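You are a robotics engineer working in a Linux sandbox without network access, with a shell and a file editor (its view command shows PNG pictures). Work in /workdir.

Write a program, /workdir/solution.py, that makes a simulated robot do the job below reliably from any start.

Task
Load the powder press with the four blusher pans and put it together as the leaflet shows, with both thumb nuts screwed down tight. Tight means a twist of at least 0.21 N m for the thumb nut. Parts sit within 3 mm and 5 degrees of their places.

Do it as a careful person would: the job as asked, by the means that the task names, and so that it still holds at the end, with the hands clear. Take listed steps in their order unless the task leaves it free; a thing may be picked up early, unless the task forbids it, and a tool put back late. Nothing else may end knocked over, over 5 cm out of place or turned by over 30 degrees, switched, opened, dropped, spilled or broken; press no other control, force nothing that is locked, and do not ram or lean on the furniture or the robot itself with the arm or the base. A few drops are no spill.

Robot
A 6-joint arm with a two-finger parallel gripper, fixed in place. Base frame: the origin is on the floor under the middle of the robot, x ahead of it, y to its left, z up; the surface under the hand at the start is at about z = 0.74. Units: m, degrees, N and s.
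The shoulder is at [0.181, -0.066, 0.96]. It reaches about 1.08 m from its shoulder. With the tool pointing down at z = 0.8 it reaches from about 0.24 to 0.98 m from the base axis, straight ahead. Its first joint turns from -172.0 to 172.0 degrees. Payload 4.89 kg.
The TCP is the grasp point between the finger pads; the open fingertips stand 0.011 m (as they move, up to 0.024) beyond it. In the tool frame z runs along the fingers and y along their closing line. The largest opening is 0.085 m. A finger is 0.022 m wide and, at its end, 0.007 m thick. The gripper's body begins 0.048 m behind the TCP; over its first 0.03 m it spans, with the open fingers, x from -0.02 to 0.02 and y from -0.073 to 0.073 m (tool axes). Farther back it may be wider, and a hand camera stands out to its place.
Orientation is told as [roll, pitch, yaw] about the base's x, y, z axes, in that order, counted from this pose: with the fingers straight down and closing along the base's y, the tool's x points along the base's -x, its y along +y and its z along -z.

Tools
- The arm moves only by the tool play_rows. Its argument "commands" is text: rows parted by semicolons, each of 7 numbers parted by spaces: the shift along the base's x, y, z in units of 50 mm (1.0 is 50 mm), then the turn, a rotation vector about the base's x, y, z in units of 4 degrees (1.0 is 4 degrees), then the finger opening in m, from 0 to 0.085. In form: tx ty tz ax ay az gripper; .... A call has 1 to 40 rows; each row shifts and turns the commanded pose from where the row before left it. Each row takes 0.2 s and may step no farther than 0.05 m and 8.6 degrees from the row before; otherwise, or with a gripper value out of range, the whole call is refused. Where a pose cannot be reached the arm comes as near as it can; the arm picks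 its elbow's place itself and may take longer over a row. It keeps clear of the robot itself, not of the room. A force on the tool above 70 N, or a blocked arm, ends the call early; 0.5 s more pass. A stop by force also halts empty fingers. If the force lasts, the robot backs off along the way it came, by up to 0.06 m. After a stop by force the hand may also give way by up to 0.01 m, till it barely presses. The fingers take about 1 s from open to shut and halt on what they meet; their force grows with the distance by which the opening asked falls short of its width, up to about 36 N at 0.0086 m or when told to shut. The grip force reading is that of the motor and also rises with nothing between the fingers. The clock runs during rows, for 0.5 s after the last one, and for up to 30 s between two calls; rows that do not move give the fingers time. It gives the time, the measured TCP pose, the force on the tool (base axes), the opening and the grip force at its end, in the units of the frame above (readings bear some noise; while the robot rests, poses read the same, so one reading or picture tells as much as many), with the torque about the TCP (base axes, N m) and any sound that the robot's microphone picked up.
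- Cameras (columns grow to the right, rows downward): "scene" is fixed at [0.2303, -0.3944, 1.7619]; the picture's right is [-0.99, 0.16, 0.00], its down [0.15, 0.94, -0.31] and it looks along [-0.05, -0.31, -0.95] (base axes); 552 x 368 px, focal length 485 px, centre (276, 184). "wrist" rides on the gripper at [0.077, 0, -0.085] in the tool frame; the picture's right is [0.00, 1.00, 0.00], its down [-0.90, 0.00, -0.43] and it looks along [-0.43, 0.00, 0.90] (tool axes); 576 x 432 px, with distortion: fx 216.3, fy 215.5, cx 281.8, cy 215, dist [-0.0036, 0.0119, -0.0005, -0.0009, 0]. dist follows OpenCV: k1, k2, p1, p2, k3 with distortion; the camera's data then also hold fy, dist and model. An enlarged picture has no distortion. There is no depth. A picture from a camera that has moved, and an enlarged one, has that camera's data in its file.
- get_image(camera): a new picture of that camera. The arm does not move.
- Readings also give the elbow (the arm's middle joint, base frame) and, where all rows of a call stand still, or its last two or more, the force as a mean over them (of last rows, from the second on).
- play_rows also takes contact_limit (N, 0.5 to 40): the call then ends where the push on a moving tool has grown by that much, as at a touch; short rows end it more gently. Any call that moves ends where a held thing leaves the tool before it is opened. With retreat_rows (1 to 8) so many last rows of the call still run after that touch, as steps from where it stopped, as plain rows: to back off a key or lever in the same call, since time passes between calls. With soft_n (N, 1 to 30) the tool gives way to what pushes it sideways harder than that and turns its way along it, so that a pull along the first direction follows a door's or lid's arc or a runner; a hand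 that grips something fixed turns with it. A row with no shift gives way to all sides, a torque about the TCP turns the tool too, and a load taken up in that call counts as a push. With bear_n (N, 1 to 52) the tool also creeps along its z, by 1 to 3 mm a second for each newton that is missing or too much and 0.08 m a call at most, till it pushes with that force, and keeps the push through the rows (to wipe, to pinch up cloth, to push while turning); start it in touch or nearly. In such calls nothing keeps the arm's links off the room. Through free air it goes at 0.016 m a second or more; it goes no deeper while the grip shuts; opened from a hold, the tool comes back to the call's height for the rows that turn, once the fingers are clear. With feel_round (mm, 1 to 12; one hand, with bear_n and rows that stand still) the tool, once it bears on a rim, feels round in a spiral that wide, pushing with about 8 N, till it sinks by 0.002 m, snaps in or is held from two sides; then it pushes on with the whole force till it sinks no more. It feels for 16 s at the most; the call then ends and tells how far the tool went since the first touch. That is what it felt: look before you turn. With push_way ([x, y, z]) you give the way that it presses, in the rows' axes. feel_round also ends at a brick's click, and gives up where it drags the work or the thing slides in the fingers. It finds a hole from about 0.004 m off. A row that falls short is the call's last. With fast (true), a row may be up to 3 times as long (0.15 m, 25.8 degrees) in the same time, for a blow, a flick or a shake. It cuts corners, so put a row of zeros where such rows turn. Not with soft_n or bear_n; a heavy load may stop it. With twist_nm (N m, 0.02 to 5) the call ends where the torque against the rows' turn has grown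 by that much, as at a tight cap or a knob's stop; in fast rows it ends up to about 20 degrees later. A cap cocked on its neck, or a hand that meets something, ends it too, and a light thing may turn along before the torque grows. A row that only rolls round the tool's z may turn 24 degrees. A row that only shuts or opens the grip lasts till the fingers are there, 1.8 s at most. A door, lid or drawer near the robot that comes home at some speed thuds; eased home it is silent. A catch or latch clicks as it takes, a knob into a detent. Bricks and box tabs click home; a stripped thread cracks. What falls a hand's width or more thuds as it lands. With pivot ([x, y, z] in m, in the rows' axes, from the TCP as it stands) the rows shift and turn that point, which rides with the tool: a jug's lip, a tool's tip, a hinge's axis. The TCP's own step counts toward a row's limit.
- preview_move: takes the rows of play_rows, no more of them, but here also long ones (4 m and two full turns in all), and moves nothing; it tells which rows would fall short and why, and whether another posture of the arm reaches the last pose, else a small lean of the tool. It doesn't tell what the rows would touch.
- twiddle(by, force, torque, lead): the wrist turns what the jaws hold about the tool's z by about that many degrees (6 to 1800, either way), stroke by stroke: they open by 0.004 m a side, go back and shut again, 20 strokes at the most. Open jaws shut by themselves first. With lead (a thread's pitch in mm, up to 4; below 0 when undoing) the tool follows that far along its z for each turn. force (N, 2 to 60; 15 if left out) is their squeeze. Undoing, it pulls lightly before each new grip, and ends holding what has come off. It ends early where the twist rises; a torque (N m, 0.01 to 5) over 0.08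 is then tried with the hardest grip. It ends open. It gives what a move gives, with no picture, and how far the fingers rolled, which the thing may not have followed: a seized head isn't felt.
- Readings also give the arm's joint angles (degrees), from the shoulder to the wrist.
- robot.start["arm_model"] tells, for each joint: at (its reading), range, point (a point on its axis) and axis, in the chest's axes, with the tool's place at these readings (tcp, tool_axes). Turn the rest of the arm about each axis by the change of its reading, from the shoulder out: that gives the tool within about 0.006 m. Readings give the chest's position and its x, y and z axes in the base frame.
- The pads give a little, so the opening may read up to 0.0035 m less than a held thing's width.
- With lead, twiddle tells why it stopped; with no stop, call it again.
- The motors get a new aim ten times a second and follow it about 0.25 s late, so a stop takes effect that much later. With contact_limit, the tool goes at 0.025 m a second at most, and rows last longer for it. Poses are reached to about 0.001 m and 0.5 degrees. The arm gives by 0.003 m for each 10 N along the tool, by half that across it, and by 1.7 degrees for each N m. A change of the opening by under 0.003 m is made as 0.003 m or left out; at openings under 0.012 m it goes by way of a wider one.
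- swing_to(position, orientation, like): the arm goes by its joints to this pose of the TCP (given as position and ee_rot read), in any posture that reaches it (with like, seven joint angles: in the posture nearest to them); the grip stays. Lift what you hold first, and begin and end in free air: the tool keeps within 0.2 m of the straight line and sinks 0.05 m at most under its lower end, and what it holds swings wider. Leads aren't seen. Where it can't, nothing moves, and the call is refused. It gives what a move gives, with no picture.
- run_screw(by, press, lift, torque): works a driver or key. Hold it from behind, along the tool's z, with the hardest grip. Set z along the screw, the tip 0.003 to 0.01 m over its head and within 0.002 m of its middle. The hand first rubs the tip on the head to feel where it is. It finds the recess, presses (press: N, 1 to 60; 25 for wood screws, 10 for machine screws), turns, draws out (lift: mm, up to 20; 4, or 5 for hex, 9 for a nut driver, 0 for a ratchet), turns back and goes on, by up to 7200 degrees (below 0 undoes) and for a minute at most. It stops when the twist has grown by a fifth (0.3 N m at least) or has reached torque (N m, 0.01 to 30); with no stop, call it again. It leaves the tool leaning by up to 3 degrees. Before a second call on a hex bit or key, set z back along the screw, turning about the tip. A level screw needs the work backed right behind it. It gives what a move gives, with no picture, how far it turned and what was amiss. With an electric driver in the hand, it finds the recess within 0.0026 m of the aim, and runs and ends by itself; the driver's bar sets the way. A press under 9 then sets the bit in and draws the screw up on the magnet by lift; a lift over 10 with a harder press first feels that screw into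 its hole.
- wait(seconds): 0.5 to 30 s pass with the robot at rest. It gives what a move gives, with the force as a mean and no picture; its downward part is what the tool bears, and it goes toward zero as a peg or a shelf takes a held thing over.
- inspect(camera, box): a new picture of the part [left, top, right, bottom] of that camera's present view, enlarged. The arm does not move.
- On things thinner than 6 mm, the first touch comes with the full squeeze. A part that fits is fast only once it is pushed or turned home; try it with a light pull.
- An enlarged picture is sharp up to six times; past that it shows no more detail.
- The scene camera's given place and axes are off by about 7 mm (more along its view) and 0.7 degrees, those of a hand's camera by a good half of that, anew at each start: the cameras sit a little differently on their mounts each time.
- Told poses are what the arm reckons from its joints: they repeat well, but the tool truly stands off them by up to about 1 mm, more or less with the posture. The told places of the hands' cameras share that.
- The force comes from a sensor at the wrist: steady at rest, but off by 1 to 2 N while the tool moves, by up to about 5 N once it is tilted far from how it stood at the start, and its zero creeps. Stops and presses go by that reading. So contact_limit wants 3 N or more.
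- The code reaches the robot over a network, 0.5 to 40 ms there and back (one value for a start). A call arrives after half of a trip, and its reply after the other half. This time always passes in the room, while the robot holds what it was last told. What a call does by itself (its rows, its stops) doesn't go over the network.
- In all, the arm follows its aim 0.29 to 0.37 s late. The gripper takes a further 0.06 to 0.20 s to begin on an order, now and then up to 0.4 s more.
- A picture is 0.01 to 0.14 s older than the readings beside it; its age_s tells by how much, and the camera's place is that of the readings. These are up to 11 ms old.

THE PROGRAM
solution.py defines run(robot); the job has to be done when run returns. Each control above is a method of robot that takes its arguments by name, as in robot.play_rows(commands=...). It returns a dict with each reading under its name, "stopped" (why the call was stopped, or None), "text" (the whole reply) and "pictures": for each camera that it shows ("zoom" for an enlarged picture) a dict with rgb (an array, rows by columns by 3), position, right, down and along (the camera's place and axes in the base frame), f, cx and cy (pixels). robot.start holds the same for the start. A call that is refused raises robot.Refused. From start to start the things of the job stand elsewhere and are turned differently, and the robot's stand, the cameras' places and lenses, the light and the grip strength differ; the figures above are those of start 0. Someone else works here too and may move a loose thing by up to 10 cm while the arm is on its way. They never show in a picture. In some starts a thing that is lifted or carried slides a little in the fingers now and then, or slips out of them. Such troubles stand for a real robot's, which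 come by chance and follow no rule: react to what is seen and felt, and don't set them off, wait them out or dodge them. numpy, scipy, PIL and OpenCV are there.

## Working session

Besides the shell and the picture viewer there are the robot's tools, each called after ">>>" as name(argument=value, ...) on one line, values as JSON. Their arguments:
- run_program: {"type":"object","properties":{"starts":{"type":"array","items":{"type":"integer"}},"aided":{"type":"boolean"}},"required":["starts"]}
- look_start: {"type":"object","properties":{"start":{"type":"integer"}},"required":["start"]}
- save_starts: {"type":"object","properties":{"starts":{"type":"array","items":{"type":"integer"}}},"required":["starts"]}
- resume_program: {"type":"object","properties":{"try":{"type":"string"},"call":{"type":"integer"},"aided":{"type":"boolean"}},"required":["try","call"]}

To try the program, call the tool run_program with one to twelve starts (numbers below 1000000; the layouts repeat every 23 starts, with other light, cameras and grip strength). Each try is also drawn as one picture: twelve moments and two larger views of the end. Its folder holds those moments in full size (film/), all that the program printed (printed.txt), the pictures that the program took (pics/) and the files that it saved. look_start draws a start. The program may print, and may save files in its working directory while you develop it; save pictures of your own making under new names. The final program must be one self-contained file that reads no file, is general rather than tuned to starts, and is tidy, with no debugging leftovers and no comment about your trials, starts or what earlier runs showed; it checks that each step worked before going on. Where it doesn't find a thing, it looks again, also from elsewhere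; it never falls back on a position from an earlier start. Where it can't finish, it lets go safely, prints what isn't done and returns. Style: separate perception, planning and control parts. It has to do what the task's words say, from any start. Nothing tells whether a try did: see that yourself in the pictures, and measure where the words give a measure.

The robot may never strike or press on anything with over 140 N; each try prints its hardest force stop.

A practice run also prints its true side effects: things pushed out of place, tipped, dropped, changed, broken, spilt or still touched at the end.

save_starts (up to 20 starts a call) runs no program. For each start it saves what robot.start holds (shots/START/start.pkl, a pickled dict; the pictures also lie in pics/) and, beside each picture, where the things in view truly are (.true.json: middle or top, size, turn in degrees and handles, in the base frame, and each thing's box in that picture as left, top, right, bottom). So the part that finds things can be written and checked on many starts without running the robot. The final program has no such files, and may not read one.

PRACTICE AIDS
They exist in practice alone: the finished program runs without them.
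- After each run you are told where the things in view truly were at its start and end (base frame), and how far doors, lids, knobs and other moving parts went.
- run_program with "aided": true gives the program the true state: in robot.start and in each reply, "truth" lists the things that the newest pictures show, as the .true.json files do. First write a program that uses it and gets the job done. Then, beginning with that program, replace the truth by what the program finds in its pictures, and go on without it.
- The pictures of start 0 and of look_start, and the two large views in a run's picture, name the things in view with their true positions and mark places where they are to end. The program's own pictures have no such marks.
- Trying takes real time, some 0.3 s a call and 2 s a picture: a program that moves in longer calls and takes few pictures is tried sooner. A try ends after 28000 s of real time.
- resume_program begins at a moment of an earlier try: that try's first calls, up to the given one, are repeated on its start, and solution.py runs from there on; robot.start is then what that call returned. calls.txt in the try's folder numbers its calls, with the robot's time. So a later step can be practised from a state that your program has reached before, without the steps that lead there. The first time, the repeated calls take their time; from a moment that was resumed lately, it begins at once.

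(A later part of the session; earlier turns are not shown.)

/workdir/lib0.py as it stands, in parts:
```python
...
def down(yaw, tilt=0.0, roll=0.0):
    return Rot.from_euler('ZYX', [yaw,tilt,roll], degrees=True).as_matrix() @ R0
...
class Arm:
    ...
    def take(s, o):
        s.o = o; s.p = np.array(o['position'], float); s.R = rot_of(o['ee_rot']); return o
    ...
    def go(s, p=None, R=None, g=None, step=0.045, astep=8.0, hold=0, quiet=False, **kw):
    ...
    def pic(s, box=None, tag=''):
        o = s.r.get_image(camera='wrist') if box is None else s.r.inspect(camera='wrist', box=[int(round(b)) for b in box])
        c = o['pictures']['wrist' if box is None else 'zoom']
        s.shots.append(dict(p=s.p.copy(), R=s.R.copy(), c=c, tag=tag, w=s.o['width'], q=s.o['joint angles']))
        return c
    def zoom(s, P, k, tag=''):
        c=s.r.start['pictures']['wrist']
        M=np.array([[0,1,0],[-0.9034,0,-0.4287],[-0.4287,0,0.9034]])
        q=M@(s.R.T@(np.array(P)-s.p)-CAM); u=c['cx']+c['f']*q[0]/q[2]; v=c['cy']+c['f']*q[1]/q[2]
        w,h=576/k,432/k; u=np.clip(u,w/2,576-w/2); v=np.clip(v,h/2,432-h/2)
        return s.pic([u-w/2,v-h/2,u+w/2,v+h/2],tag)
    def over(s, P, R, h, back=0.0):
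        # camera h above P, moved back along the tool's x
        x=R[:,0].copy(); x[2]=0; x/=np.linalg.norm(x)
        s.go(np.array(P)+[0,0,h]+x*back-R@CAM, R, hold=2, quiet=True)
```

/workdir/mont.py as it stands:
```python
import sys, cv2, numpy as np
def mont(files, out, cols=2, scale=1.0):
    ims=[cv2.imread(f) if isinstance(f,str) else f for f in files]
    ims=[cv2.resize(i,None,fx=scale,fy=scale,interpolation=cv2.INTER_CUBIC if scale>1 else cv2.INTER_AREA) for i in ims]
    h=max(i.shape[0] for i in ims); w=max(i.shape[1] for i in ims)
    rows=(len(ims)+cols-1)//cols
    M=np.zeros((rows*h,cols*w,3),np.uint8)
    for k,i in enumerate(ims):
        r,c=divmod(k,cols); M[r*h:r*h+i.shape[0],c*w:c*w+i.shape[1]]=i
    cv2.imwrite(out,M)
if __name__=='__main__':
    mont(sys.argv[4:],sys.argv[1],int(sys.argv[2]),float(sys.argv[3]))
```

View /workdir/tmp/a.png

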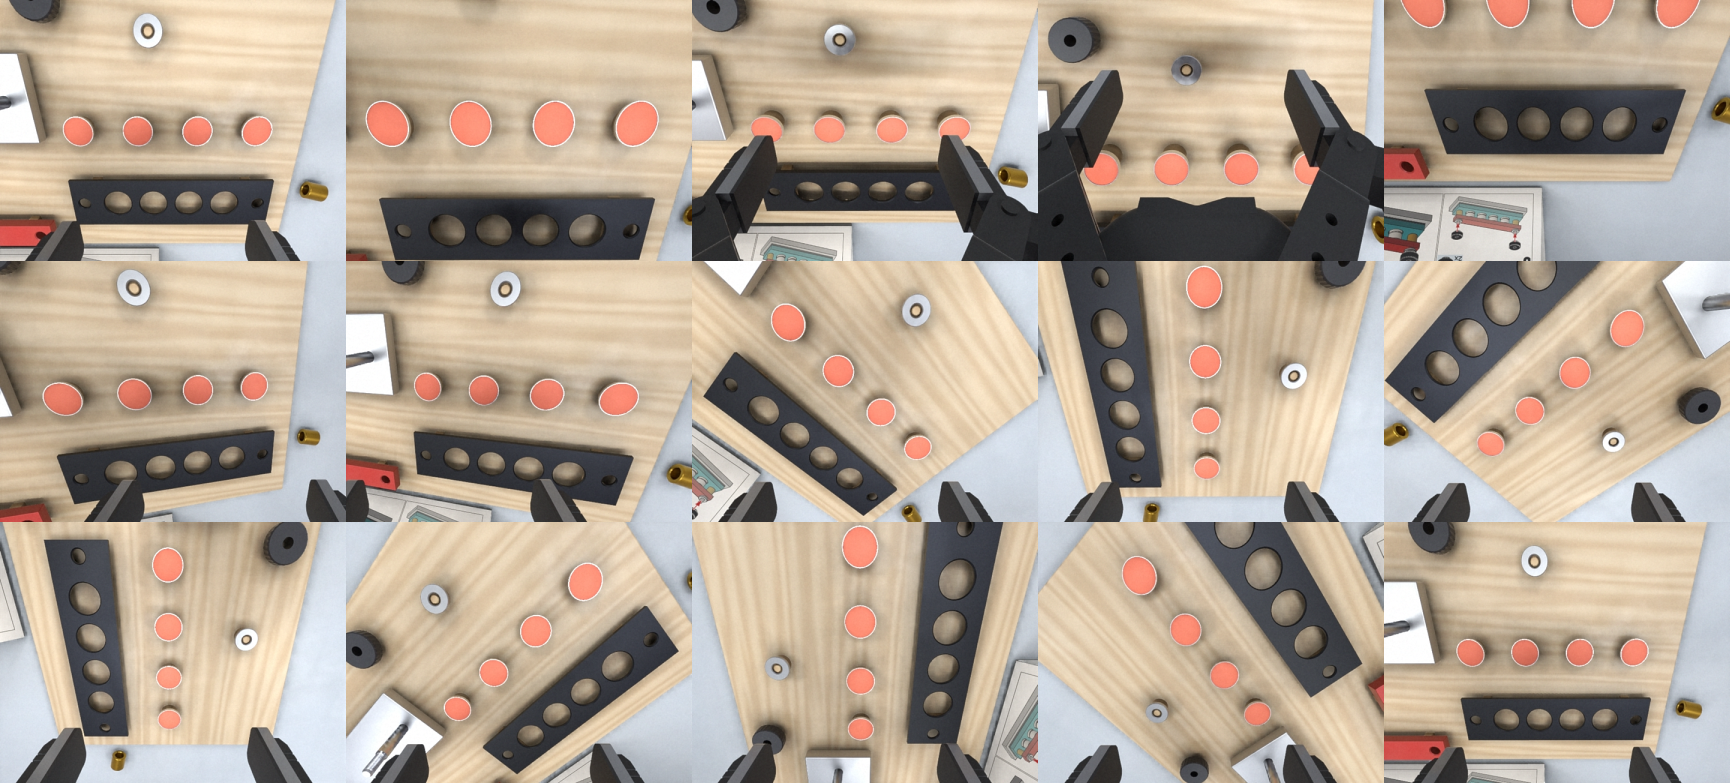

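```bash
cd /workdir; cat > an1.py <<'EOF'
import pickle, numpy as np, cv2, sys
from scipy.spatial.transform import Rotation as Rot
from scipy.optimize import least_squares
np.set_printoptions(precision=4,suppress=True,linewidth=150)
S=pickle.load(open(sys.argv[1],'rb'))
M0=np.array([[0,1,0],[-0.9030,0,-0.4297],[-0.4297,0,0.9030]]).T
M0=Rot.from_matrix(M0).as_matrix()
CAM=np.array([0.077,0,-0.085])
def pose(s,x,mode):
    c=s['c']; Rc=Rot.from_matrix(np.array([c['right'],c['down'],c['along']]).T).as_matrix()
    Rt=Rc@M0.T if mode in(0,2) else s['R']
    p=c['position']-Rt@CAM if mode==0 else s['p']
    return p+Rt@(CAM+x[:3]), Rt@M0@Rot.from_rotvec(x[3:6]).as_matrix()
def proj(s,x,mode,P):
    C,R=pose(s,x,mode); q=(P-C)@R; c=s['c']; k=1+(x[6] if len(x)>6 else 0)
    return np.stack([c['cx']-.5+c['f']*k*q[...,0]/q[...,2], c['cy']-.5+c['f']*k*q[...,1]/q[...,2]],-1)
if __name__=='__main__':
  pans=np.array([[x,-0.732,0.766] for x in (0.324,0.376,0.428,0.48)])
  obs=[]
  for i,s in enumerate(S[:15]):
    img=s['c']['rgb'].astype(np.float32)
    for j,P in enumerate(pans):
        g=np.arange(-110,111)*0.0002
        G=P+np.stack([*np.meshgrid(g,g),np.zeros((221,221))],-1)
        uv=proj(s,np.zeros(6),1,G).astype(np.float32)
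        o=cv2.remap(img,uv[...,0],uv[...,1],cv2.INTER_LINEAR)
        red=(o[...,0]-o[...,1])/(o.sum(-1)+10)
        m=(red>0.13).astype(np.uint8)
        n,lab,st,cen=cv2.connectedComponentsWithStats(m)
        if n<2: continue
        k=1+np.argmax(st[1:,4]); r=np.sqrt(st[k,4]/np.pi)*.2
        cnt=max(cv2.findContours((lab==k).astype(np.uint8),cv2.RETR_EXTERNAL,cv2.CHAIN_APPROX_NONE)[0],key=len)[:,0]
        d=np.linalg.norm(cnt-cen[k],axis=1)*.2
        if d.std()>0.25 or r<10: continue
        Q=P+[(cen[k,0]-110)*.0002,(cen[k,1]-110)*.0002,0]
        obs.append((i,j,proj(s,np.zeros(6),1,Q)))
  print(len(obs))
  for mode in (0,1,2):
   for nx in (6,7):
    def res(v):
        P=v[nx:].reshape(4,3)
        return np.concatenate([proj(S[i],v[:nx],mode,P[j])-uv for i,j,uv in obs])
    r=least_squares(res,np.r_[np.zeros(nx),pans.ravel()],x_scale=0.001)
    cov=np.linalg.inv(r.jac.T@r.jac)*r.fun.var()
    print(mode,'rms',r.fun.std().round(3),r.x[:3]*1000,np.degrees(r.x[3:6]),r.x[6:nx],'sd',np.sqrt(np.diag(cov))[:3]*1000); print(r.x[nx:])
    if mode==1 and nx==6: np.save('x0.npy',r.x[:6])
EOF
python3 an1.py runs/007_start0/shots.pkl
```

```text
52
0 rms 0.198 [ 2.3803  3.2593 -1.0478] [-0.1155  0.0835  0.2114] [] sd [0.1253 0.1192 0.1321]
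[ 0.3235 -0.7329  0.7655  0.3755 -0.7329  0.7655  0.4275 -0.7329  0.7655  0.4795 -0.7328  0.7653]
0 rms 0.194 [ 2.6336  3.265  -1.6214] [-0.1236  0.081   0.211 ] [0.0033] sd [0.1745 0.1172 0.3096]
[ 0.3235 -0.7329  0.7657  0.3755 -0.7329  0.7657  0.4274 -0.7329  0.7656  0.4795 -0.7328  0.7655]
1 rms 0.225 [ 2.2762  3.2057 -0.2049] [-0.1543  0.1214  0.1841] [] sd [0.1425 0.1357 0.1501]
[ 0.3242 -0.7321  0.7651  0.3761 -0.732   0.765   0.4281 -0.732   0.765   0.4801 -0.732   0.7651]
1 rms 0.225 [ 2.3157  3.2066 -0.2939] [-0.1556  0.121   0.184 ] [0.0005] sd [0.2024 0.1358 0.357 ]
[ 0.3242 -0.7321  0.7651  0.3761 -0.732   0.765   0.4281 -0.732   0.7651  0.4801 -0.732   0.7651]
2 rms 0.21 [ 2.3475  3.1057 -0.2768] [-0.1523  0.1358  0.2215] [] sd [0.1331 0.1269 0.1402]
[ 0.324  -0.732   0.7652  0.376  -0.732   0.7651  0.4279 -0.732   0.7651  0.4799 -0.7319  0.7651]
2 rms 0.21 [ 2.3842  3.1064 -0.3593] [-0.1535  0.1354  0.2215] [0.0005] sd [0.189  0.1269 0.3336]
[ 0.324  -0.732   0.7652  0.376  -0.732   0.7651  0.4279 -0.7319  0.7651  0.4799 -0.7319  0.7652]
```

```bash
cd /workdir; cat > an2.py <<'EOF'
import pickle, numpy as np, cv2, sys
from mont import mont
S=pickle.load(open('runs/007_start0/shots.pkl','rb'))
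idx={}
for i,s in enumerate(S): idx.setdefault(s['tag'],[]).append(i)
print(idx)
sel=idx['nest'][3:6]+idx['washer']+idx['nut']+idx['stud'][:3]+idx['bar'][:3]+idx['guide'][:3]+idx['punch']+idx['fingers'][2:7:2]
mont([S[i]['c']['rgb'][...,::-1] for i in sel],'tmp/a.png',6,0.55)
EOF
python3 an2.py
```

```text
{'cal': [0, 1, 2, 3, 4, 5, 6, 7, 8, 9, 10, 11, 12, 13, 14], 'nest': [15, 17, 19, 21, 23, 25, 27, 29, 31], 'nestW': [16, 18, 20, 22, 24, 26, 28, 30, 32], 'washer': [33, 34, 35], 'nut': [36, 37, 38], 'stud': [39, 41, 43, 45, 47, 49], 'studW': [40, 42, 44, 46, 48, 50], 'bar': [51, 53, 55, 57, 59, 61], 'barW': [52, 54, 56, 58, 60, 62], 'guide': [63, 65, 67, 69, 71, 73, 75, 77, 79], 'guideW': [64, 66, 68, 70, 72, 74, 76, 78, 80], 'punch': [81, 82, 83], 'fingers': [84, 85, 86, 87, 88, 89, 90]}
```

View /workdir/tmp/a.png

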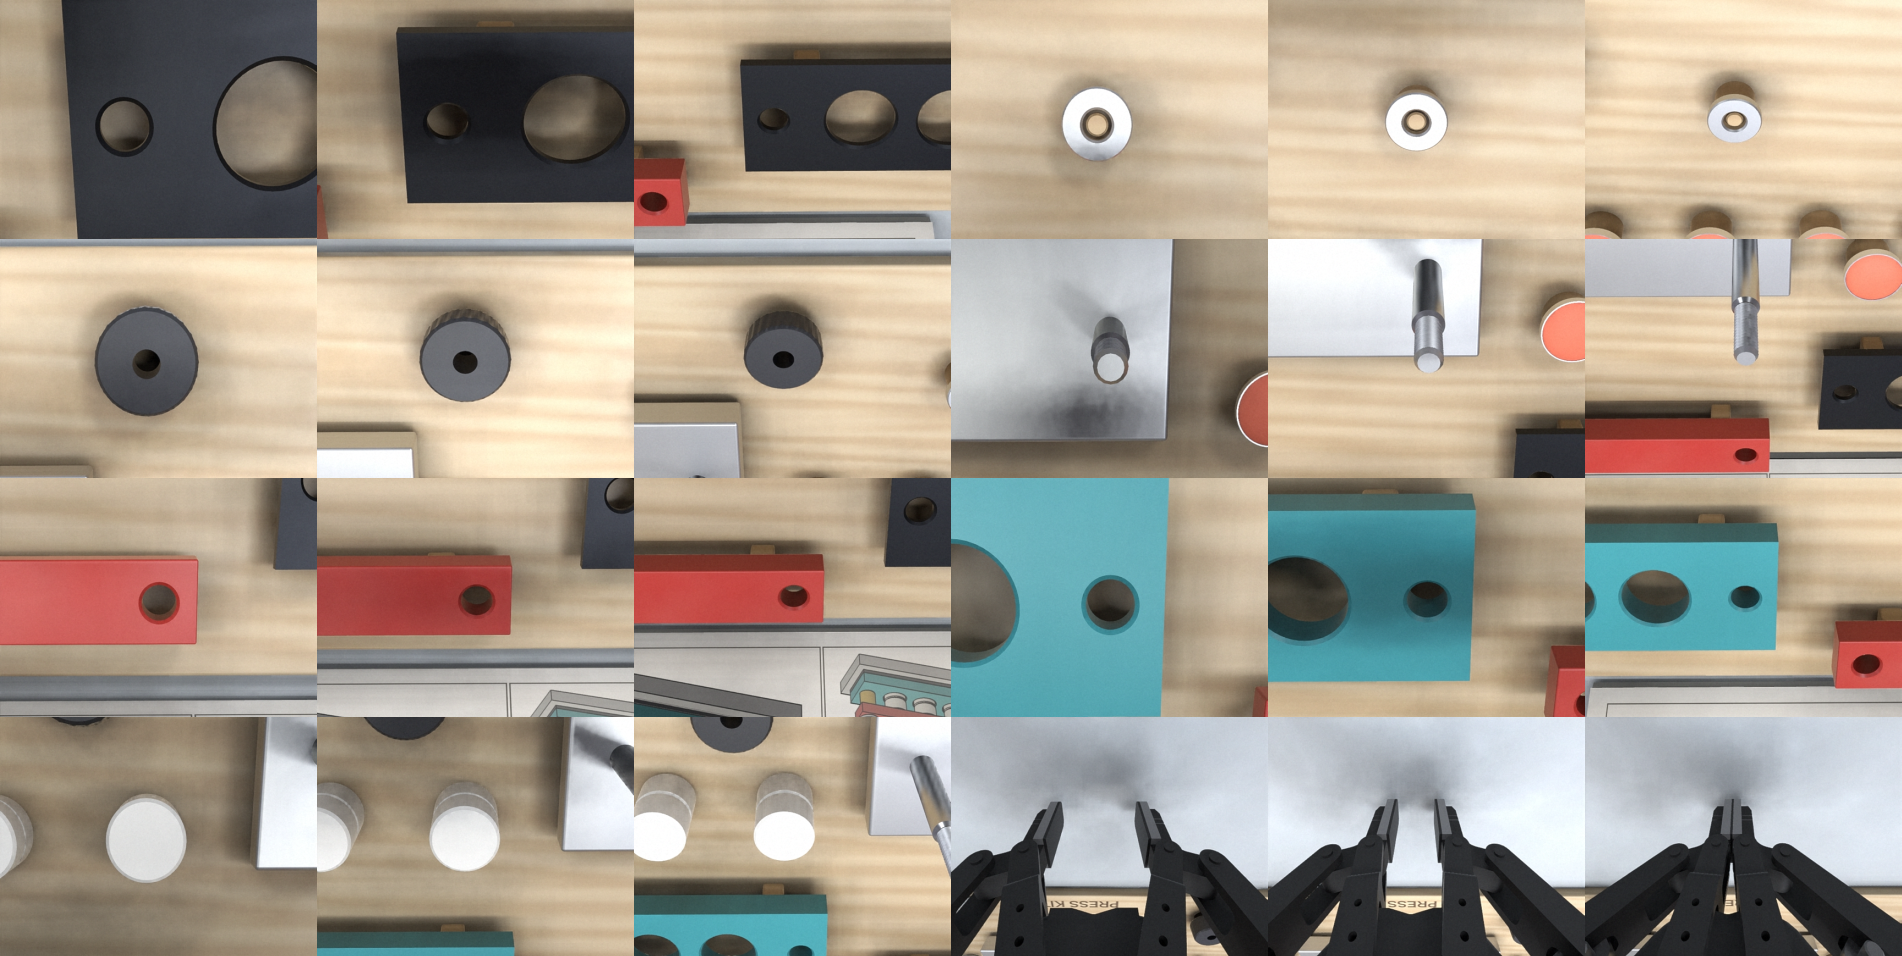

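```bash
cd /workdir; mkdir -p src; cat > dev0.py <<'EOF'
import pickle, numpy as np, cv2
from scipy.spatial.transform import Rotation as Rot
from scipy.optimize import least_squares, minimize
from scipy.ndimage import gaussian_filter1d
import matplotlib; matplotlib.use('Agg')
EOF
python3 dev0.py; python3 -c "import sklearn" ; python3 -c "import torch"; python3 -c "import mujoco"; cat > an3.py <<'EOF'
import pickle, numpy as np, cv2, sys
sys.argv=['','runs/007_start0/shots.pkl']
from an1 import *
from scipy.optimize import minimize
from scipy.ndimage import gaussian_filter1d
from scipy.signal import find_peaks
x0=np.load('x0.npy')
def samp(s,P):
    uv=proj(s,x0,1,P).astype(np.float32)
    return cv2.remap(s['c']['rgb'].astype(np.float32),uv[...,0],uv[...,1],cv2.INTER_LINEAR)
def ring(s,c,rs):
    a=np.linspace(0,2*np.pi,180,endpoint=False)
    P=np.array(c)+np.stack([np.cos(a)[:,None]*rs,np.sin(a)[:,None]*rs,0*a[:,None]*rs],-1)
    return samp(s,P)
def score(ss,c,r0,r1):
    rs=np.arange(r0,r1,0.00005)
    G=[np.linalg.norm(gaussian_filter1d(ring(s,c,rs),2,axis=1,order=1),axis=-1) for s in ss]
    return rs,np.mean([np.sqrt(g).mean(0) for g in G],0)
def meas(name,ids,c,r0,r1,freez=True):
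    ss=[S[i] for i in ids]; c=np.array(c)
    f=lambda d:-score(ss,c+np.r_[d[:2],d[2]*freez]*1e-3,r0,r1)[1].max()
    best=min((minimize(f,[0,0,z],method='Nelder-Mead',options=dict(initial_simplex=np.array([0,0,z])+np.r_[np.zeros((1,3)),np.eye(3)*.5],xatol=.02,fatol=1e-4)) for z in (-1,0,1)),key=lambda r:r.fun)
    c=c+np.r_[best.x[:2],best.x[2]*freez]*1e-3
    rs,g=score(ss,c,r0,r1); rs2,g2=score(ss[:1],c,0.001,0.02)
    pk=find_peaks(g2,prominence=.12)[0]
    print(name,(c*1000).round(2),'d',round(rs[g.argmax()]*2000,2),'| top view dia',(rs2[pk]*2000).round(2),g2[pk].round(1))
meas('nest small',[21,23,25],[.321,-.807,.763],.004,.008)
meas('nest small',[27,29,31],[.489,-.807,.763],.004,.008)
meas('nest big',[15,17,19],[.39,-.807,.763],.012,.016)
meas('nest big',[15,17,19],[.421,-.807,.763],.012,.016)
meas('nest big',[22,24,26],[.358,-.807,.763],.012,.016)
meas('nest big',[28,30,32],[.452,-.807,.763],.012,.016)
meas('washer',[33,34,35],[.388,-.657,.765],.009,.013)
meas('nut',[36,37,38],[.308,-.635,.767],.013,.019)
meas('nut',[36,37,38],[.308,-.635,.767],.003,.006)
meas('stud',[39,41,43],[.264,-.707,.83],.002,.0033)
meas('stud',[45,47,49],[.096,-.707,.83],.002,.0033)
meas('bar',[51,53,55],[.264,-.842,.771],.004,.008)
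meas('bar',[57,59,61],[.096,-.842,.771],.004,.008)
meas('guide',[63,65,67],[.039,-.807,.771],.004,.008)
meas('guide',[75,77,79],[-.129,-.807,.771],.004,.008)
meas('guide big',[69,71,73],[-.03,-.807,.771],.012,.016)
meas('guide big',[69,71,73],[-.061,-.807,.771],.012,.016)
meas('punch',[81,82,83],[.036,-.732,.779],.010,.014)
meas('pan',[1,0,2],[.376,-.732,.765],.010,.014)
EOF
python3 an3.py
```

```text
nest small [ 317.09 -806.65  762.28] d 10.9 | top view dia [ 5.2 11.  13.  24.6 39.2] [1.1 3.7 2.2 0.9 0.8]
nest small [ 493.08 -807.26  761.64] d 11.0 | top view dia [ 2.6 11.  13.6 24.3] [0.9 2.  1.1 0.9]
nest big [ 387.19 -806.71  762.53] d 27.0 | top view dia [ 5.7 18.3 27.  28.8 33.8] [0.8 1.  4.1 1.9 0.9]
nest big [ 422.94 -806.67  762.59] d 27.0 | top view dia [18.8 27.  29. ] [1.1 4.3 2.5]
nest big [ 358.12 -805.83  763.28] d 30.5 | top view dia [ 5.5 14.9 30.5] [0.8 1.  0.9]
nest big [ 452.14 -806.57  761.88] d 31.3 | top view dia [ 2.9 13.6 31.4] [0.6 0.9 0.8]
washer [ 388.04 -657.06  765.2 ] d 21.0 | top view dia [ 5.6  6.8  9.  10.5 21.  21.9] [4.  3.5 3.8 5.3 4.7 1.9]
nut [ 308.19 -635.    765.78] d 32.1 | top view dia [ 2.4  4.7  8.7 30.2 32.1] [0.8 1.3 2.9 2.2 4.4]
nut [ 308.18 -634.99  767.01] d 8.6 | top view dia [ 4.4  8.7 30.  31.9] [1.2 3.3 2.4 3.9]
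stud [ 267.08 -706.14  829.4 ] d 6.0 | top view dia [ 3.3  6.   8.7 10.3 13.3 19.3 28.1 36. ] [1.8 1.8 1.9 1.9 1.1 1.  1.1 1. ]
stud [  97.09 -707.26  829.09] d 4.5 | top view dia [ 2.3  4.5 16.1 17.8 32.5] [1.5 1.5 1.2 1.3 1.1]
bar [ 268.01 -842.12  769.64] d 10.9 | top view dia [ 2.8  7.2 10.8 13.  26.3] [0.8 1.1 2.4 3.2 1.3]
bar [  92.32 -840.82  771.35] d 10.6 | top view dia [ 8.7 10.4 12.9 15.3 24.8 28.3] [1.4 2.5 1.5 1.2 1.2 1.2]
guide [  42.88 -806.8   770.27] d 10.9 | top view dia [ 2.4  7.4 10.9 13.  24.4] [0.8 1.3 3.3 2.8 0.9]
guide [-132.86 -805.89  771.82] d 10.8 | top view dia [ 2.4  9.3 11.  12.2 14.6 24.5] [0.9 2.  1.9 1.9 1.1 0.9]
guide big [ -27.1  -806.89  770.15] d 25.7 | top view dia [20.5 25.7 27.9] [0.9 3.1 2.7]
guide big [ -63.07 -806.92  770.13] d 25.7 | top view dia [20.2 25.7 27.6] [0.9 3.  2.4]
punch [  36.09 -731.93  778.53] d 24.6 | top view dia [22.7 24.6] [2.7 3.9]
pan [ 375.99 -732.05  764.77] d 24.8 | top view dia [24.9 26.3] [4.  3.8]Traceback (most recent call last):
  File "/workdir/dev0.py", line 5, in <module>
    import matplotlib; matplotlib.use('Agg')
    ^^^^^^^^^^^^^^^^^
ModuleNotFoundError: No module named 'matplotlib'
Traceback (most recent call last):
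  File "<string>", line 1, in <module>
    import sklearn
ModuleNotFoundError: No module named 'sklearn'
Traceback (most recent call last):
  File "<string>", line 1, in <module>
    import torch
ModuleNotFoundError: No module named 'torch'
```

```bash
cd /workdir; cat > exp.py <<'EOF'
def reach(w): return np.interp(w,[0,.018,.026,.034,.052,.072,.085],[.024,.0243,.024,.0232,.0208,.0155,.0108])
def run(robot):
    a = Arm(robot)
    a.go([0.1,-0.80,0.95], down(-90))
    ZT=0.875
    def settle(p,R):
        p=np.array(p); a.go(p,R,hold=1,quiet=True)
        for k in range(8):
            e=(a.p-p)[:2]
            if np.linalg.norm(e)<0.00035: break
            a.go(p+[0,0,.002*((k+1)%2)],R,hold=1,quiet=True)
        print('  settle',k,(a.p-p)*1000,a.o['ee_rot'])
    def pick(P,ztip,w,yaw,sq=0.006,tag=''):
        R=down(yaw)
        a.go([*a.cp[:2],ZT],quiet=True); a.go([*P,ZT],R,g=min(.085,w+.014),quiet=True)
        z=ztip+reach(w)
        settle([*P,z+0.002],R); a.go([*P,z],R,quiet=True)
        a.go(g=w-sq,hold=3)
        a.zoom(a.p+[0,0,-0.02],4,tag+'_grip')
        a.go([*P,ZT],R,hold=1); a.zoom(a.p+[0,0,-0.02],4,tag+'_air')
    def place(P,ztip_hover,ztip,w,yaw,tag='',rel=True,lim=6):
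        R=down(yaw)
        a.go([*P,ZT],R,quiet=True)
        a.over([*P,0],R,ZT+0.085); a.zoom([*P,ztip],4,tag+'_top')
        a.go([*P,ZT],R,quiet=True)
        settle([*P,ztip_hover+reach(w)],R); a.zoom(a.p+[0,0,-0.025],4,tag+'_hover'); a.pic([48,40,528,400],tag+'_hoverW')
        a.go([*P,ztip+reach(w)],R,step=0.004,contact_limit=lim)
        if rel:
            a.go(g=w+0.008,hold=2,quiet=True); a.zoom(a.p+[0,0,-0.025],4,tag+'_rel')
            a.go([*P,ZT],R,quiet=True)
    B=np.array([0.18,-0.707]); ex=np.array([1,0])
    pick([0.405,-0.807],0.758,0.052,0,tag='nest'); place(B,0.833,0.7613,0.052,0,'nest')
    for x,h in zip((0.324,0.376,0.428,0.48),(-.054,-.018,.018,.054)):
        pick([x,-0.732],0.763,0.026,0,sq=0.004,tag='pan'); place(B+ex*h,0.769,0.7653,0.026,0,'pan')
    pick([-0.045,-0.807],0.761,0.052,-180+0.01,tag='guide'); place(B,0.836,0.767,0.052,-180+0.01,'guide')
    for P,h in zip(((0.036,-0.732),(-0.016,-0.732),(0.075,-0.616)),(-.054,-.018,.018)):
        pick(P,0.765,0.025,-180+.01,tag='punch'); place(B+ex*h,0.796,0.781,0.025,-180+.01,'punch')
    a.go(None,down(-90))
    pick((-0.003,-0.613),0.754,0.018,-90,tag='sleeve'); place(B-ex*0.088,0.838,0.782,0.018,0,'sleeve')
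    pick([0.18,-0.842],0.761,0.026,0,tag='bar'); place(B,0.835,0.799,0.026,0,'bar')
    pick([-0.028,-0.657],0.7607,0.022,-90,tag='washer'); place(B-ex*.088,0.833,0.8093,0.022,-90,'washer')
    pick([0.388,-0.657],0.7607,0.022,-90,tag='washer'); place(B+ex*.088,0.833,0.8093,0.022,-90,'washer')
    pick([0.3082,-0.635],0.757,0.032,-90,tag='nut'); place(B-ex*.088,0.841,0.830,0.032,-90,'nut',rel=False,lim=4)
    pickle.dump(a.shots, open('shots.pkl','wb'))
EOF
cat lib0.py exp.py > solution.py
```

```text
(no output)
```

>>> run_program(starts=[0], aided=true)

```text
start 0: the program ran to its end; ended at 422 s after 419 calls; force stops 0; side effects: press knob0 is still touched; picture: runs/008_start0/film.png
truly, at the start (base frame, m): press base middle [0.18, -0.707, 0.789], turned 180.0 degrees; nest plate middle [0.405, -0.807, 0.761], turned 180.0 degrees; guide plate middle [-0.045, -0.807, 0.765], turned 180.0 degrees; pressure bar middle [0.18, -0.842, 0.765], turned 180.0 degrees; blusher pan middle [0.48, -0.732, 0.764], turned 180.0 degrees; punch middle [0.075, -0.616, 0.764], turned 135.0 degrees; blusher pan middle [0.428, -0.732, 0.764], turned 180.0 degrees; punch middle [-0.136, -0.571, 0.755], turned -16.0 degrees; blusher pan middle [0.376, -0.732, 0.764], turned 180.0 degrees; punch middle [-0.016, -0.732, 0.764], turned 180.0 degrees; blusher pan middle [0.324, -0.732, 0.764], turned 180.0 degrees; punch middle [0.036, -0.732, 0.764], turned 180.0 degrees; stop sleeve middle [0.556, -0.801, 0.749], turned 76.0 degrees; thick washer middle [0.388, -0.657, 0.763], turned 180.0 degrees; stop sleeve middle [-0.003, -0.613, 0.759], turned 36.0 degrees; thick washer middle [-0.028, -0.657, 0.763], turned 180.0 degrees
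truly, at the end (base frame, m): press base middle [0.18, -0.707, 0.789], turned 180.0 degrees; nest plate middle [0.18, -0.707, 0.767], turned 180.0 degrees; guide plate middle [0.18, -0.706, 0.775], turned 180.0 degrees; pressure bar middle [0.18, -0.707, 0.803], turned -180.0 degrees; blusher pan middle [0.48, -0.717, 0.759], turned -180.0 degrees; punch middle [0.199, -0.706, 0.78], turned 135.0 degrees; blusher pan middle [0.428, -0.732, 0.764], turned 180.0 degrees; blusher pan middle [0.376, -0.732, 0.764], turned 180.0 degrees; punch middle [-0.112, -0.719, 0.764], turned 178.0 degrees; blusher pan middle [0.324, -0.732, 0.764], turned 180.0 degrees; punch middle [0.126, -0.706, 0.78], turned -180.0 degrees; stop sleeve middle [0.556, -0.801, 0.749], turned 76.0 degrees; thick washer middle [0.268, -0.707, 0.809], turned -179.0 degrees; stop sleeve middle [0.092, -0.706, 0.791], turned 127.0 degrees; thick washer middle [0.092, -0.707, 0.815], turned 172.0 degrees; thumb nut middle [0.092, -0.707, 0.833], turned 106.0 degrees
9.6  
  settle 7 [-0.5  0.9 -0.4] [0.1, 0.1, -0.3]
go [ 0.092  -0.707   0.8063] -> [0.0913, -0.7065, 0.8095] [0.1, 0.1, -0.3] F [-0.5, -0.3, 0.5] T [-0.06, -0.07, 0.01] w 0.0176 19.3 stopped in row 14: the force on the tool changed by as much as was asked; the commanded pose now lies on the row's line, as far along as the tool got 
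  settle 7 [-0.3  0.5  0.1] [0.1, 0.1, 0.2]
go None -> [0.1798, -0.8414, 0.7852] [0.1, 0.1, 0.2] F [-0.02, 0.12, 0.1] T [0.01, 0.01, -0.02] w 0.0259 21.3  
go [ 0.18  -0.842  0.875] -> [0.1806, -0.8415, 0.8754] [0.1, 0.1, 0.2] F [0.0, 0.5, -1.7] T [-0.06, -0.01, 0.01] w 0.0259 21.7  
  settle 0 [0.1 0.3 0.1] [0.0, -0.1, 0.1]
go [ 0.18  -0.707  0.823] -> [0.18, -0.7067, 0.8243] [0.0, 0.4, 0.1] F [1.2, 0.8, 2.0] T [-0.04, 0.31, 0.0] w 0.0259 21.2  
  settle 7 [ 0.4   0.6  -0.25] [0.0, -0.3, -89.6]
go None -> [-0.0274, -0.6562, 0.7846] [-0.1, -0.3, -89.6] F [0.0, -0.09, -0.11] T [0.03, -0.02, 0.02] w 0.0221 19.1  
go [-0.028 -0.657  0.875] -> [-0.0275, -0.656, 0.8748] [0.0, -0.2, -89.6] F [0.1, 0.4, -0.4] T [-0.06, 0.01, 0.0] w 0.0221 19.5  
  settle 7 [0.4  1.3  0.35] [0.0, -0.3, -89.6]
go [ 0.092  -0.707   0.8334] -> [0.0922, -0.7063, 0.8375] [-0.1, -0.3, -89.6] F [-0.1, 0.2, 0.9] T [0.02, 0.01, 0.0] w 0.0218 18.4 stopped in row 6: the force on the tool changed by as much as was asked; the commanded pose now lies on the row's line, as far along as the tool got 
  settle 7 [ 0.8  -0.5   0.15] [0.0, 0.2, -90.1]
go None -> [0.3888, -0.6577, 0.785] [0.0, 0.2, -90.1] F [0.05, -0.08, 0.38] T [0.03, -0.03, 0.01] w 0.0221 19.1  
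go [ 0.388 -0.657  0.875] -> [0.3888, -0.657, 0.8748] [0.0, 0.2, -90.1] F [-0.2, 0.1, -0.1] T [-0.01, -0.05, 0.0] w 0.0221 18.3  
  settle 3 [0.2  0.1  1.85] [0.0, 0.2, -90.1]
go [ 0.268  -0.707   0.8334] -> [0.2685, -0.7075, 0.8328] [0.0, 0.2, -90.1] F [0.2, 0.0, 0.0] T [0.02, 0.02, 0.0] w 0.0221 18.6  
  settle 1 [ 0.  -0.2  1. ] [0.0, 0.2, -90.1]
go None -> [0.3082, -0.6352, 0.7803] [0.0, 0.2, -90.1] F [-0.18, 0.08, 0.06] T [0.0, -0.06, 0.01] w 0.0314 17.9  
go [ 0.3082 -0.635   0.875 ] -> [0.3082, -0.635, 0.8747] [0.0, 0.2, -90.1] F [-0.1, -0.1, -0.5] T [0.01, -0.03, 0.0] w 0.0314 17.8  
  settle 7 [ 0.9 -0.2  0. ] [0.0, 0.2, -90.1]
go [ 0.092  -0.707   0.8534] -> [0.0922, -0.7071, 0.8556] [0.0, 0.2, -90.1] F [-0.2, 0.0, 0.5] T [-0.02, 0.03, 0.02] w 0.0314 17.1 stopped in row 3: the force on the tool changed by as much as was asked; the commanded pose now lies on the row's line, as far along as the tool got
```

```bash
cd /workdir; d=$(ls -d runs/* | tail -1); echo $d; cat $d/printed.txt | sed 's/the force on the tool changed by as much.*/TOUCH/' | grep -v '0.875\] ->' | cut -c1-170; tail -1 $d/calls.txt
```

```text
runs/008_start0
go [ 0.1  -0.8   0.95] -> [0.0997, -0.8003, 0.9501] [-0.4, -0.1, -90.2] F [-0.3, 0.4, 0.1] T [-0.07, -0.06, 0.01] w 0.0851 0.0  
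  settle 7 [-0.6  0.1  0.3] [-0.1, -0.1, -0.1]
go None -> [0.4043, -0.8068, 0.7794] [-0.1, -0.1, -0.1] F [0.12, 0.12, 0.2] T [-0.02, -0.06, 0.03] w 0.0518 20.7  
  settle 7 [-0.7  0.4  0.1] [-0.1, -0.1, -0.1]
go [ 0.18   -0.707   0.7821] -> [0.1796, -0.7066, 0.7858] [0.0, -0.1, -0.1] F [0.5, -0.2, 0.5] T [0.07, 0.06, 0.03] w 0.0518 21.1 stopped in row 18: TOUCH
  settle 2 [ 0.1 -0.2 -0.1] [0.0, -0.1, -0.1]
go None -> [0.3241, -0.7324, 0.789] [-0.1, -0.1, -0.1] F [0.03, 0.59, 3.15] T [-0.02, 0.02, 0.02] w 0.0198 0.9  
  settle 2 [-0.2 -0.1  0. ] [0.0, -0.1, -0.1]
go [ 0.126  -0.707   0.7893] -> [0.1259, -0.7072, 0.7929] [0.0, -0.1, -0.1] F [0.1, 0.0, 0.4] T [0.0, 0.02, 0.01] w 0.0227 0.0 stopped in row 1: TOUCH
  settle 7 [ 0.5  0.2 -0.1] [0.0, 0.3, 0.3]
go None -> [0.3766, -0.732, 0.7892] [-0.1, 0.3, 0.3] F [0.24, 0.58, 3.19] T [0.02, -0.05, 0.0] w 0.0198 0.6  
  settle 0 [ 0.2 -0.2  0.2] [0.2, 0.3, 0.3]
go [ 0.162  -0.707   0.7893] -> [0.1621, -0.7073, 0.7932] [0.1, 0.3, 0.3] F [0.1, 0.2, 2.1] T [0.0, 0.0, 0.0] w 0.0224 0.1 stopped in row 1: TOUCH
  settle 0 [0.2 0.  0. ] [-0.3, -0.1, -0.2]
go None -> [0.428, -0.7325, 0.7895] [0.0, -0.3, -0.2] F [-0.15, 0.23, 4.17] T [0.0, -0.02, 0.01] w 0.0182 1.9  
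  settle 0 [0.1 0.  0.2] [0.0, -0.1, -0.2]
go [ 0.198  -0.707   0.7893] -> [0.1982, -0.7071, 0.7931] [0.0, -0.1, -0.2] F [-0.2, -0.1, 0.4] T [0.01, -0.05, 0.0] w 0.0218 0.0 stopped in row 1: TOUCH
  settle 1 [0.  0.2 1.7] [0.0, 0.1, 0.3]
go None -> [0.4798, -0.7307, 0.7885] [0.0, 0.0, 0.3] F [-0.21, 0.29, 3.67] T [0.01, 0.02, 0.01] w 0.0218 0.2 stopped in row 3: the held thing left the tool; the commanded
  settle 1 [ 0.1 -0.3  1.9] [-0.1, 0.0, -0.2]
go [ 0.234  -0.707   0.7893] -> [0.2338, -0.7075, 0.7931] [-0.1, 0.0, -0.2] F [0.1, 0.1, 0.0] T [-0.02, 0.01, 0.0] w 0.0218 0.1 stopped in row 2: TOUCH
  settle 7 [ 1.   1.4 -0.5] [0.1, 0.2, -179.7]
go None -> [-0.0441, -0.8055, 0.7811] [0.1, 0.2, -179.7] F [-0.05, 0.27, 0.36] T [-0.06, 0.1, -0.02] w 0.0518 20.9  
  settle 7 [ 1.4  2.  -0.3] [0.0, -0.1, -179.8]
go [ 0.18   -0.707   0.7878] -> [0.1812, -0.7066, 0.798] [0.0, -0.1, -179.9] F [-0.1, -1.2, -2.1] T [0.0, -0.01, -0.1] w 0.0518 21.1 stopped in row 18: TOUCH
  settle 7 [-0.1     1.1     0.6625] [0.0, 0.1, -179.9]
go None -> [0.0361, -0.7309, 0.79] [0.0, 0.1, -179.9] F [0.11, 0.34, 0.13] T [-0.09, 0.01, 0.01] w 0.0243 16.9  
  settle 7 [0.1    1.3    0.1625] [0.0, 0.1, -179.9]
go [ 0.126 -0.707  0.805] -> [0.126, -0.7061, 0.806] [0.0, 0.1, -179.9] F [0.1, 0.1, 1.3] T [-0.02, 0.01, 0.02] w 0.0243 17.6  
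  settle 7 [-0.4     1.8     0.5625] [0.0, 0.1, -179.9]
go None -> [-0.0163, -0.7302, 0.7894] [0.0, 0.1, -179.9] F [0.11, 0.1, -0.19] T [-0.02, 0.02, 0.01] w 0.0195 0.0  
  settle 7 [-0.6     1.1    -0.0375] [0.0, 0.1, -179.9]
go [ 0.162 -0.707  0.805] -> [0.1615, -0.7059, 0.8053] [0.0, 0.1, -179.9] F [0.3, -0.2, -0.2] T [0.03, 0.04, 0.0] w 0.0195 0.0  
  settle 7 [-0.7     1.5     0.1625] [0.0, 0.1, -179.9]
go None -> [0.0744, -0.6144, 0.7892] [0.0, 0.1, -179.9] F [0.19, -0.15, 0.04] T [0.05, 0.0, 0.01] w 0.0243 17.4  
  settle 7 [ 0.5     0.7    -0.0375] [0.0, 0.1, -179.9]
go [ 0.198 -0.707  0.805] -> [0.1985, -0.7066, 0.8086] [0.0, 0.1, -179.9] F [0.3, -0.2, 0.1] T [0.02, 0.03, 0.02] w 0.0243 17.2 stopped in row 4: TOUCH
go None -> [0.1974, -0.7062, 0.8746] [0.1, 0.1, -89.7] F [0.1, -0.4, -0.5] T [0.07, 0.02, -0.01] w 0.0336 0.0  
  settle 7 [-0.9  0.8 -1. ] [0.1, 0.1, -89.9]
go None -> [-0.0037, -0.6122, 0.7777] [0.1, 0.2, -89.9] F [-0.13, -0.03, -0.04] T [0.01, 0.0, 0.0] w 0.0176 19.0  
  settle 7 [-0.5  0.9 -0.4] [0.1, 0.1, -0.3]
go [ 0.092  -0.707   0.8063] -> [0.0913, -0.7065, 0.8095] [0.1, 0.1, -0.3] F [-0.5, -0.3, 0.5] T [-0.06, -0.07, 0.01] w 0.0176 19.3 stopped in row 14: TOUCH
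  settle 7 [-0.3  0.5  0.1] [0.1, 0.1, 0.2]
go None -> [0.1798, -0.8414, 0.7852] [0.1, 0.1, 0.2] F [-0.02, 0.12, 0.1] T [0.01, 0.01, -0.02] w 0.0259 21.3  
  settle 0 [0.1 0.3 0.1] [0.0, -0.1, 0.1]
go [ 0.18  -0.707  0.823] -> [0.18, -0.7067, 0.8243] [0.0, 0.4, 0.1] F [1.2, 0.8, 2.0] T [-0.04, 0.31, 0.0] w 0.0259 21.2  
  settle 7 [ 0.4   0.6  -0.25] [0.0, -0.3, -89.6]
go None -> [-0.0274, -0.6562, 0.7846] [-0.1, -0.3, -89.6] F [0.0, -0.09, -0.11] T [0.03, -0.02, 0.02] w 0.0221 19.1  
  settle 7 [0.4  1.3  0.35] [0.0, -0.3, -89.6]
go [ 0.092  -0.707   0.8334] -> [0.0922, -0.7063, 0.8375] [-0.1, -0.3, -89.6] F [-0.1, 0.2, 0.9] T [0.02, 0.01, 0.0] w 0.0218 18.4 stopped in row 6: TOUCH
  settle 7 [ 0.8  -0.5   0.15] [0.0, 0.2, -90.1]
go None -> [0.3888, -0.6577, 0.785] [0.0, 0.2, -90.1] F [0.05, -0.08, 0.38] T [0.03, -0.03, 0.01] w 0.0221 19.1  
  settle 3 [0.2  0.1  1.85] [0.0, 0.2, -90.1]
go [ 0.268  -0.707   0.8334] -> [0.2685, -0.7075, 0.8328] [0.0, 0.2, -90.1] F [0.2, 0.0, 0.0] T [0.02, 0.02, 0.0] w 0.0221 18.6  
  settle 1 [ 0.  -0.2  1. ] [0.0, 0.2, -90.1]
go None -> [0.3082, -0.6352, 0.7803] [0.0, 0.2, -90.1] F [-0.18, 0.08, 0.06] T [0.0, -0.06, 0.01] w 0.0314 17.9  
go [ 0.3082 -0.635   0.875 ] -> [0.3082, -0.635, 0.8747] [0.0, 0.2, -90.1] F [-0.1, -0.1, -0.5] T [0.01, -0.03, 0.0] w 0.0314 17.8  
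  settle 7 [ 0.9 -0.2  0. ] [0.0, 0.2, -90.1]
go [ 0.092  -0.707   0.8534] -> [0.0922, -0.7071, 0.8556] [0.0, 0.2, -90.1] F [-0.2, 0.0, 0.5] T [-0.02, 0.03, 0.02] w 0.0314 17.1 stopped in row 3: TOUCH
419 422.0 s play_rows
```

```bash
cd /workdir; cat > show.py <<'EOF'
import pickle, sys
from mont import mont
S=pickle.load(open(sys.argv[1],'rb'))
sel=[]
for t in sys.argv[4:]:
    n,_,k=t.partition(':'); ids=[i for i,s in enumerate(S) if s['tag']==n]
    sel+=[ids[int(j)] for j in k.split(',')] if k else ids
mont([S[i]['c']['rgb'][...,::-1] for i in sel],'tmp/a.png',int(sys.argv[2]),float(sys.argv[3]))
EOF
python3 show.py runs/008_start0/shots.pkl 4 0.75 pan_grip:0,3 pan_top:0 pan_hover:0 nest_hover nest_hoverW punch_top:0 punch_hover:0 sleeve_top sleeve_hover washer_top:0 washer_hover:0 nut_top nut_hover bar_hoverW guide_hoverW
```

```text
(no output)
```

View /workdir/tmp/a.png

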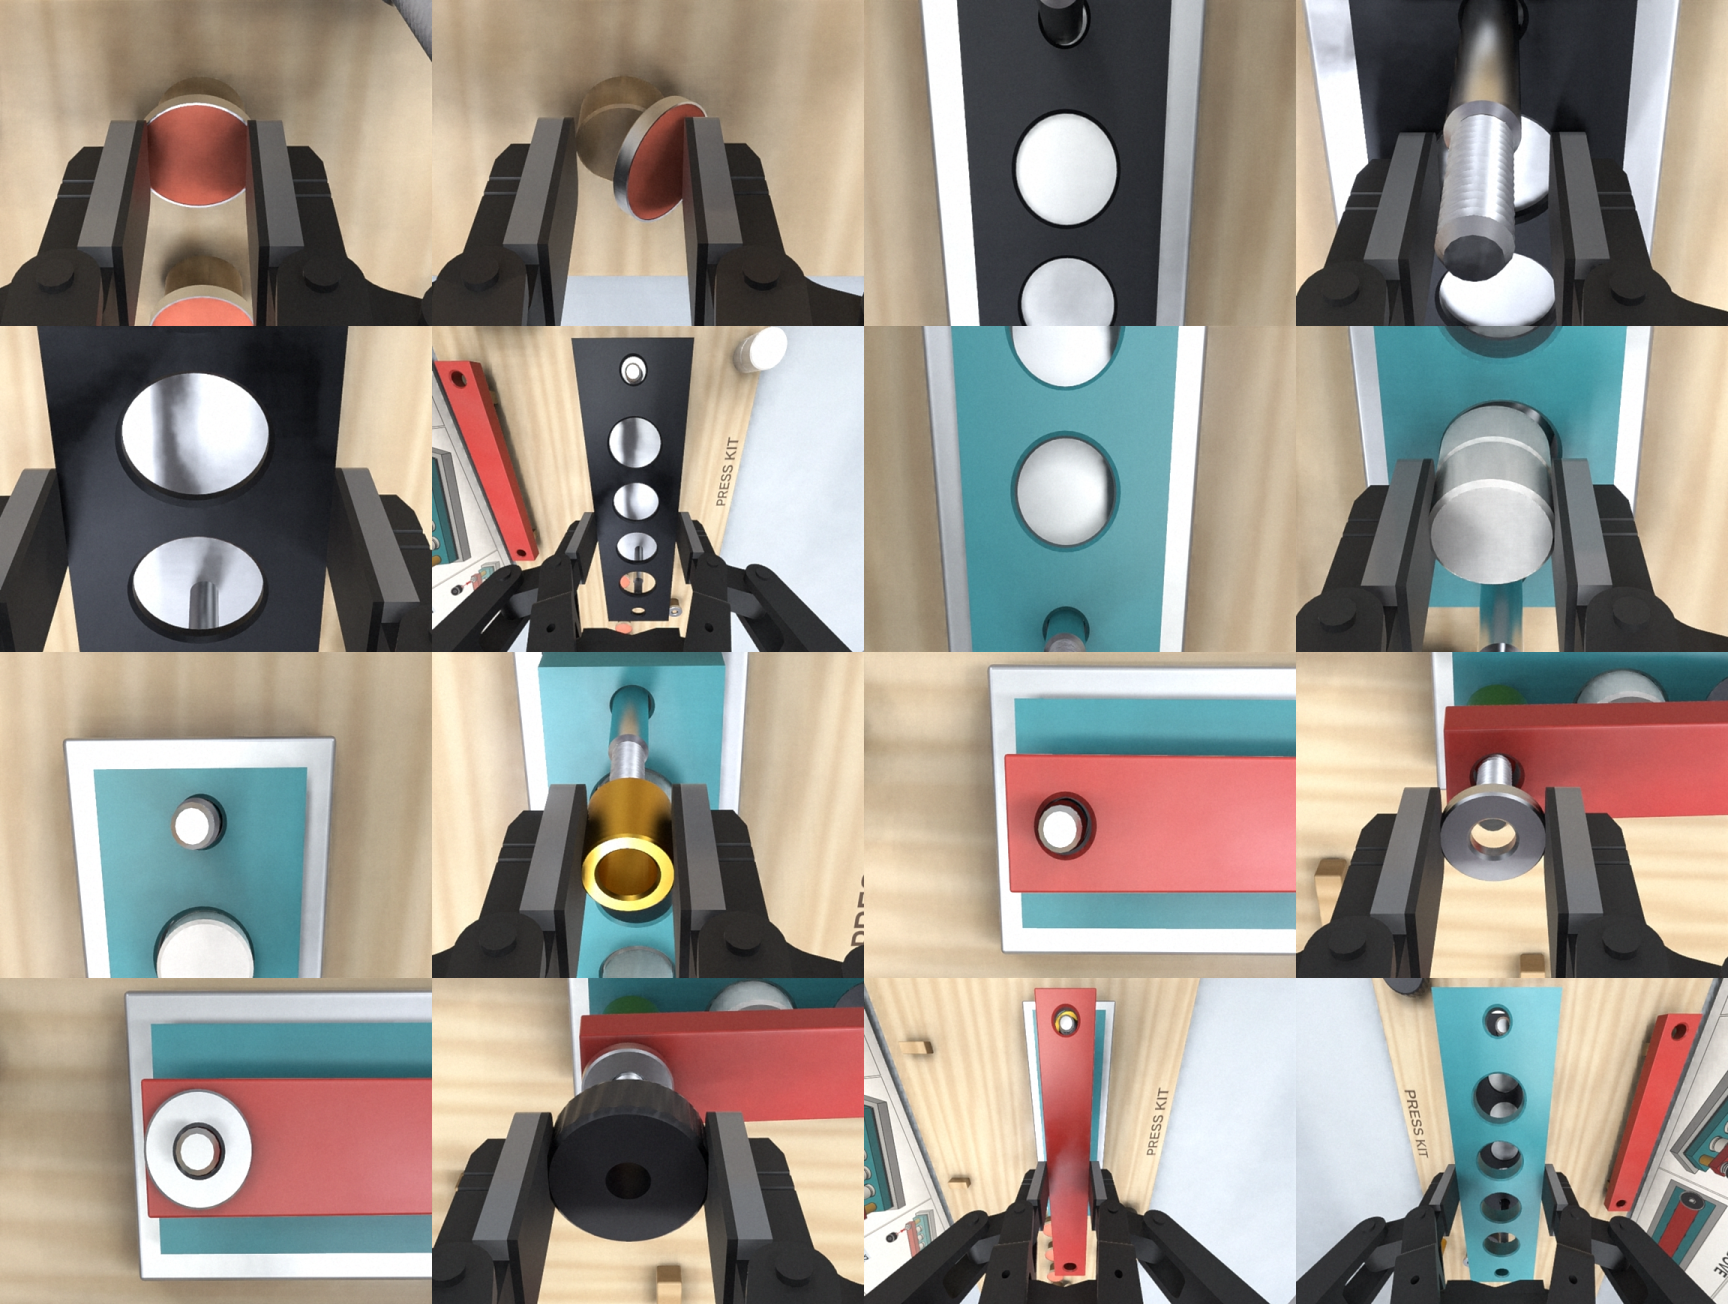

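```bash
cd /workdir; cat > exp.py <<'EOF'
def run(robot):
    a = Arm(robot)
    def T(o):
        a.take(o); a.cp=a.p.copy(); a.cR=a.R.copy()
        print(' | '.join(l for l in o['text'].split('\n') if not l.startswith(('chest','elbow')))); print([t for t in o.get('truth',[]) if 'nut' in t['name']])
    for i in range(4):
        t=time.time()
        o=robot.twiddle(by=720, force=15, torque=0.3, lead=1.25); T(o); print('real',time.time()-t, list(o))
    a.g=0.045
    a.go(a.p+[0,0,.04]); a.zoom([0.092,-.707,.83],4)
EOF
cat lib0.py exp.py > solution.py
```

```text
(no output)
```

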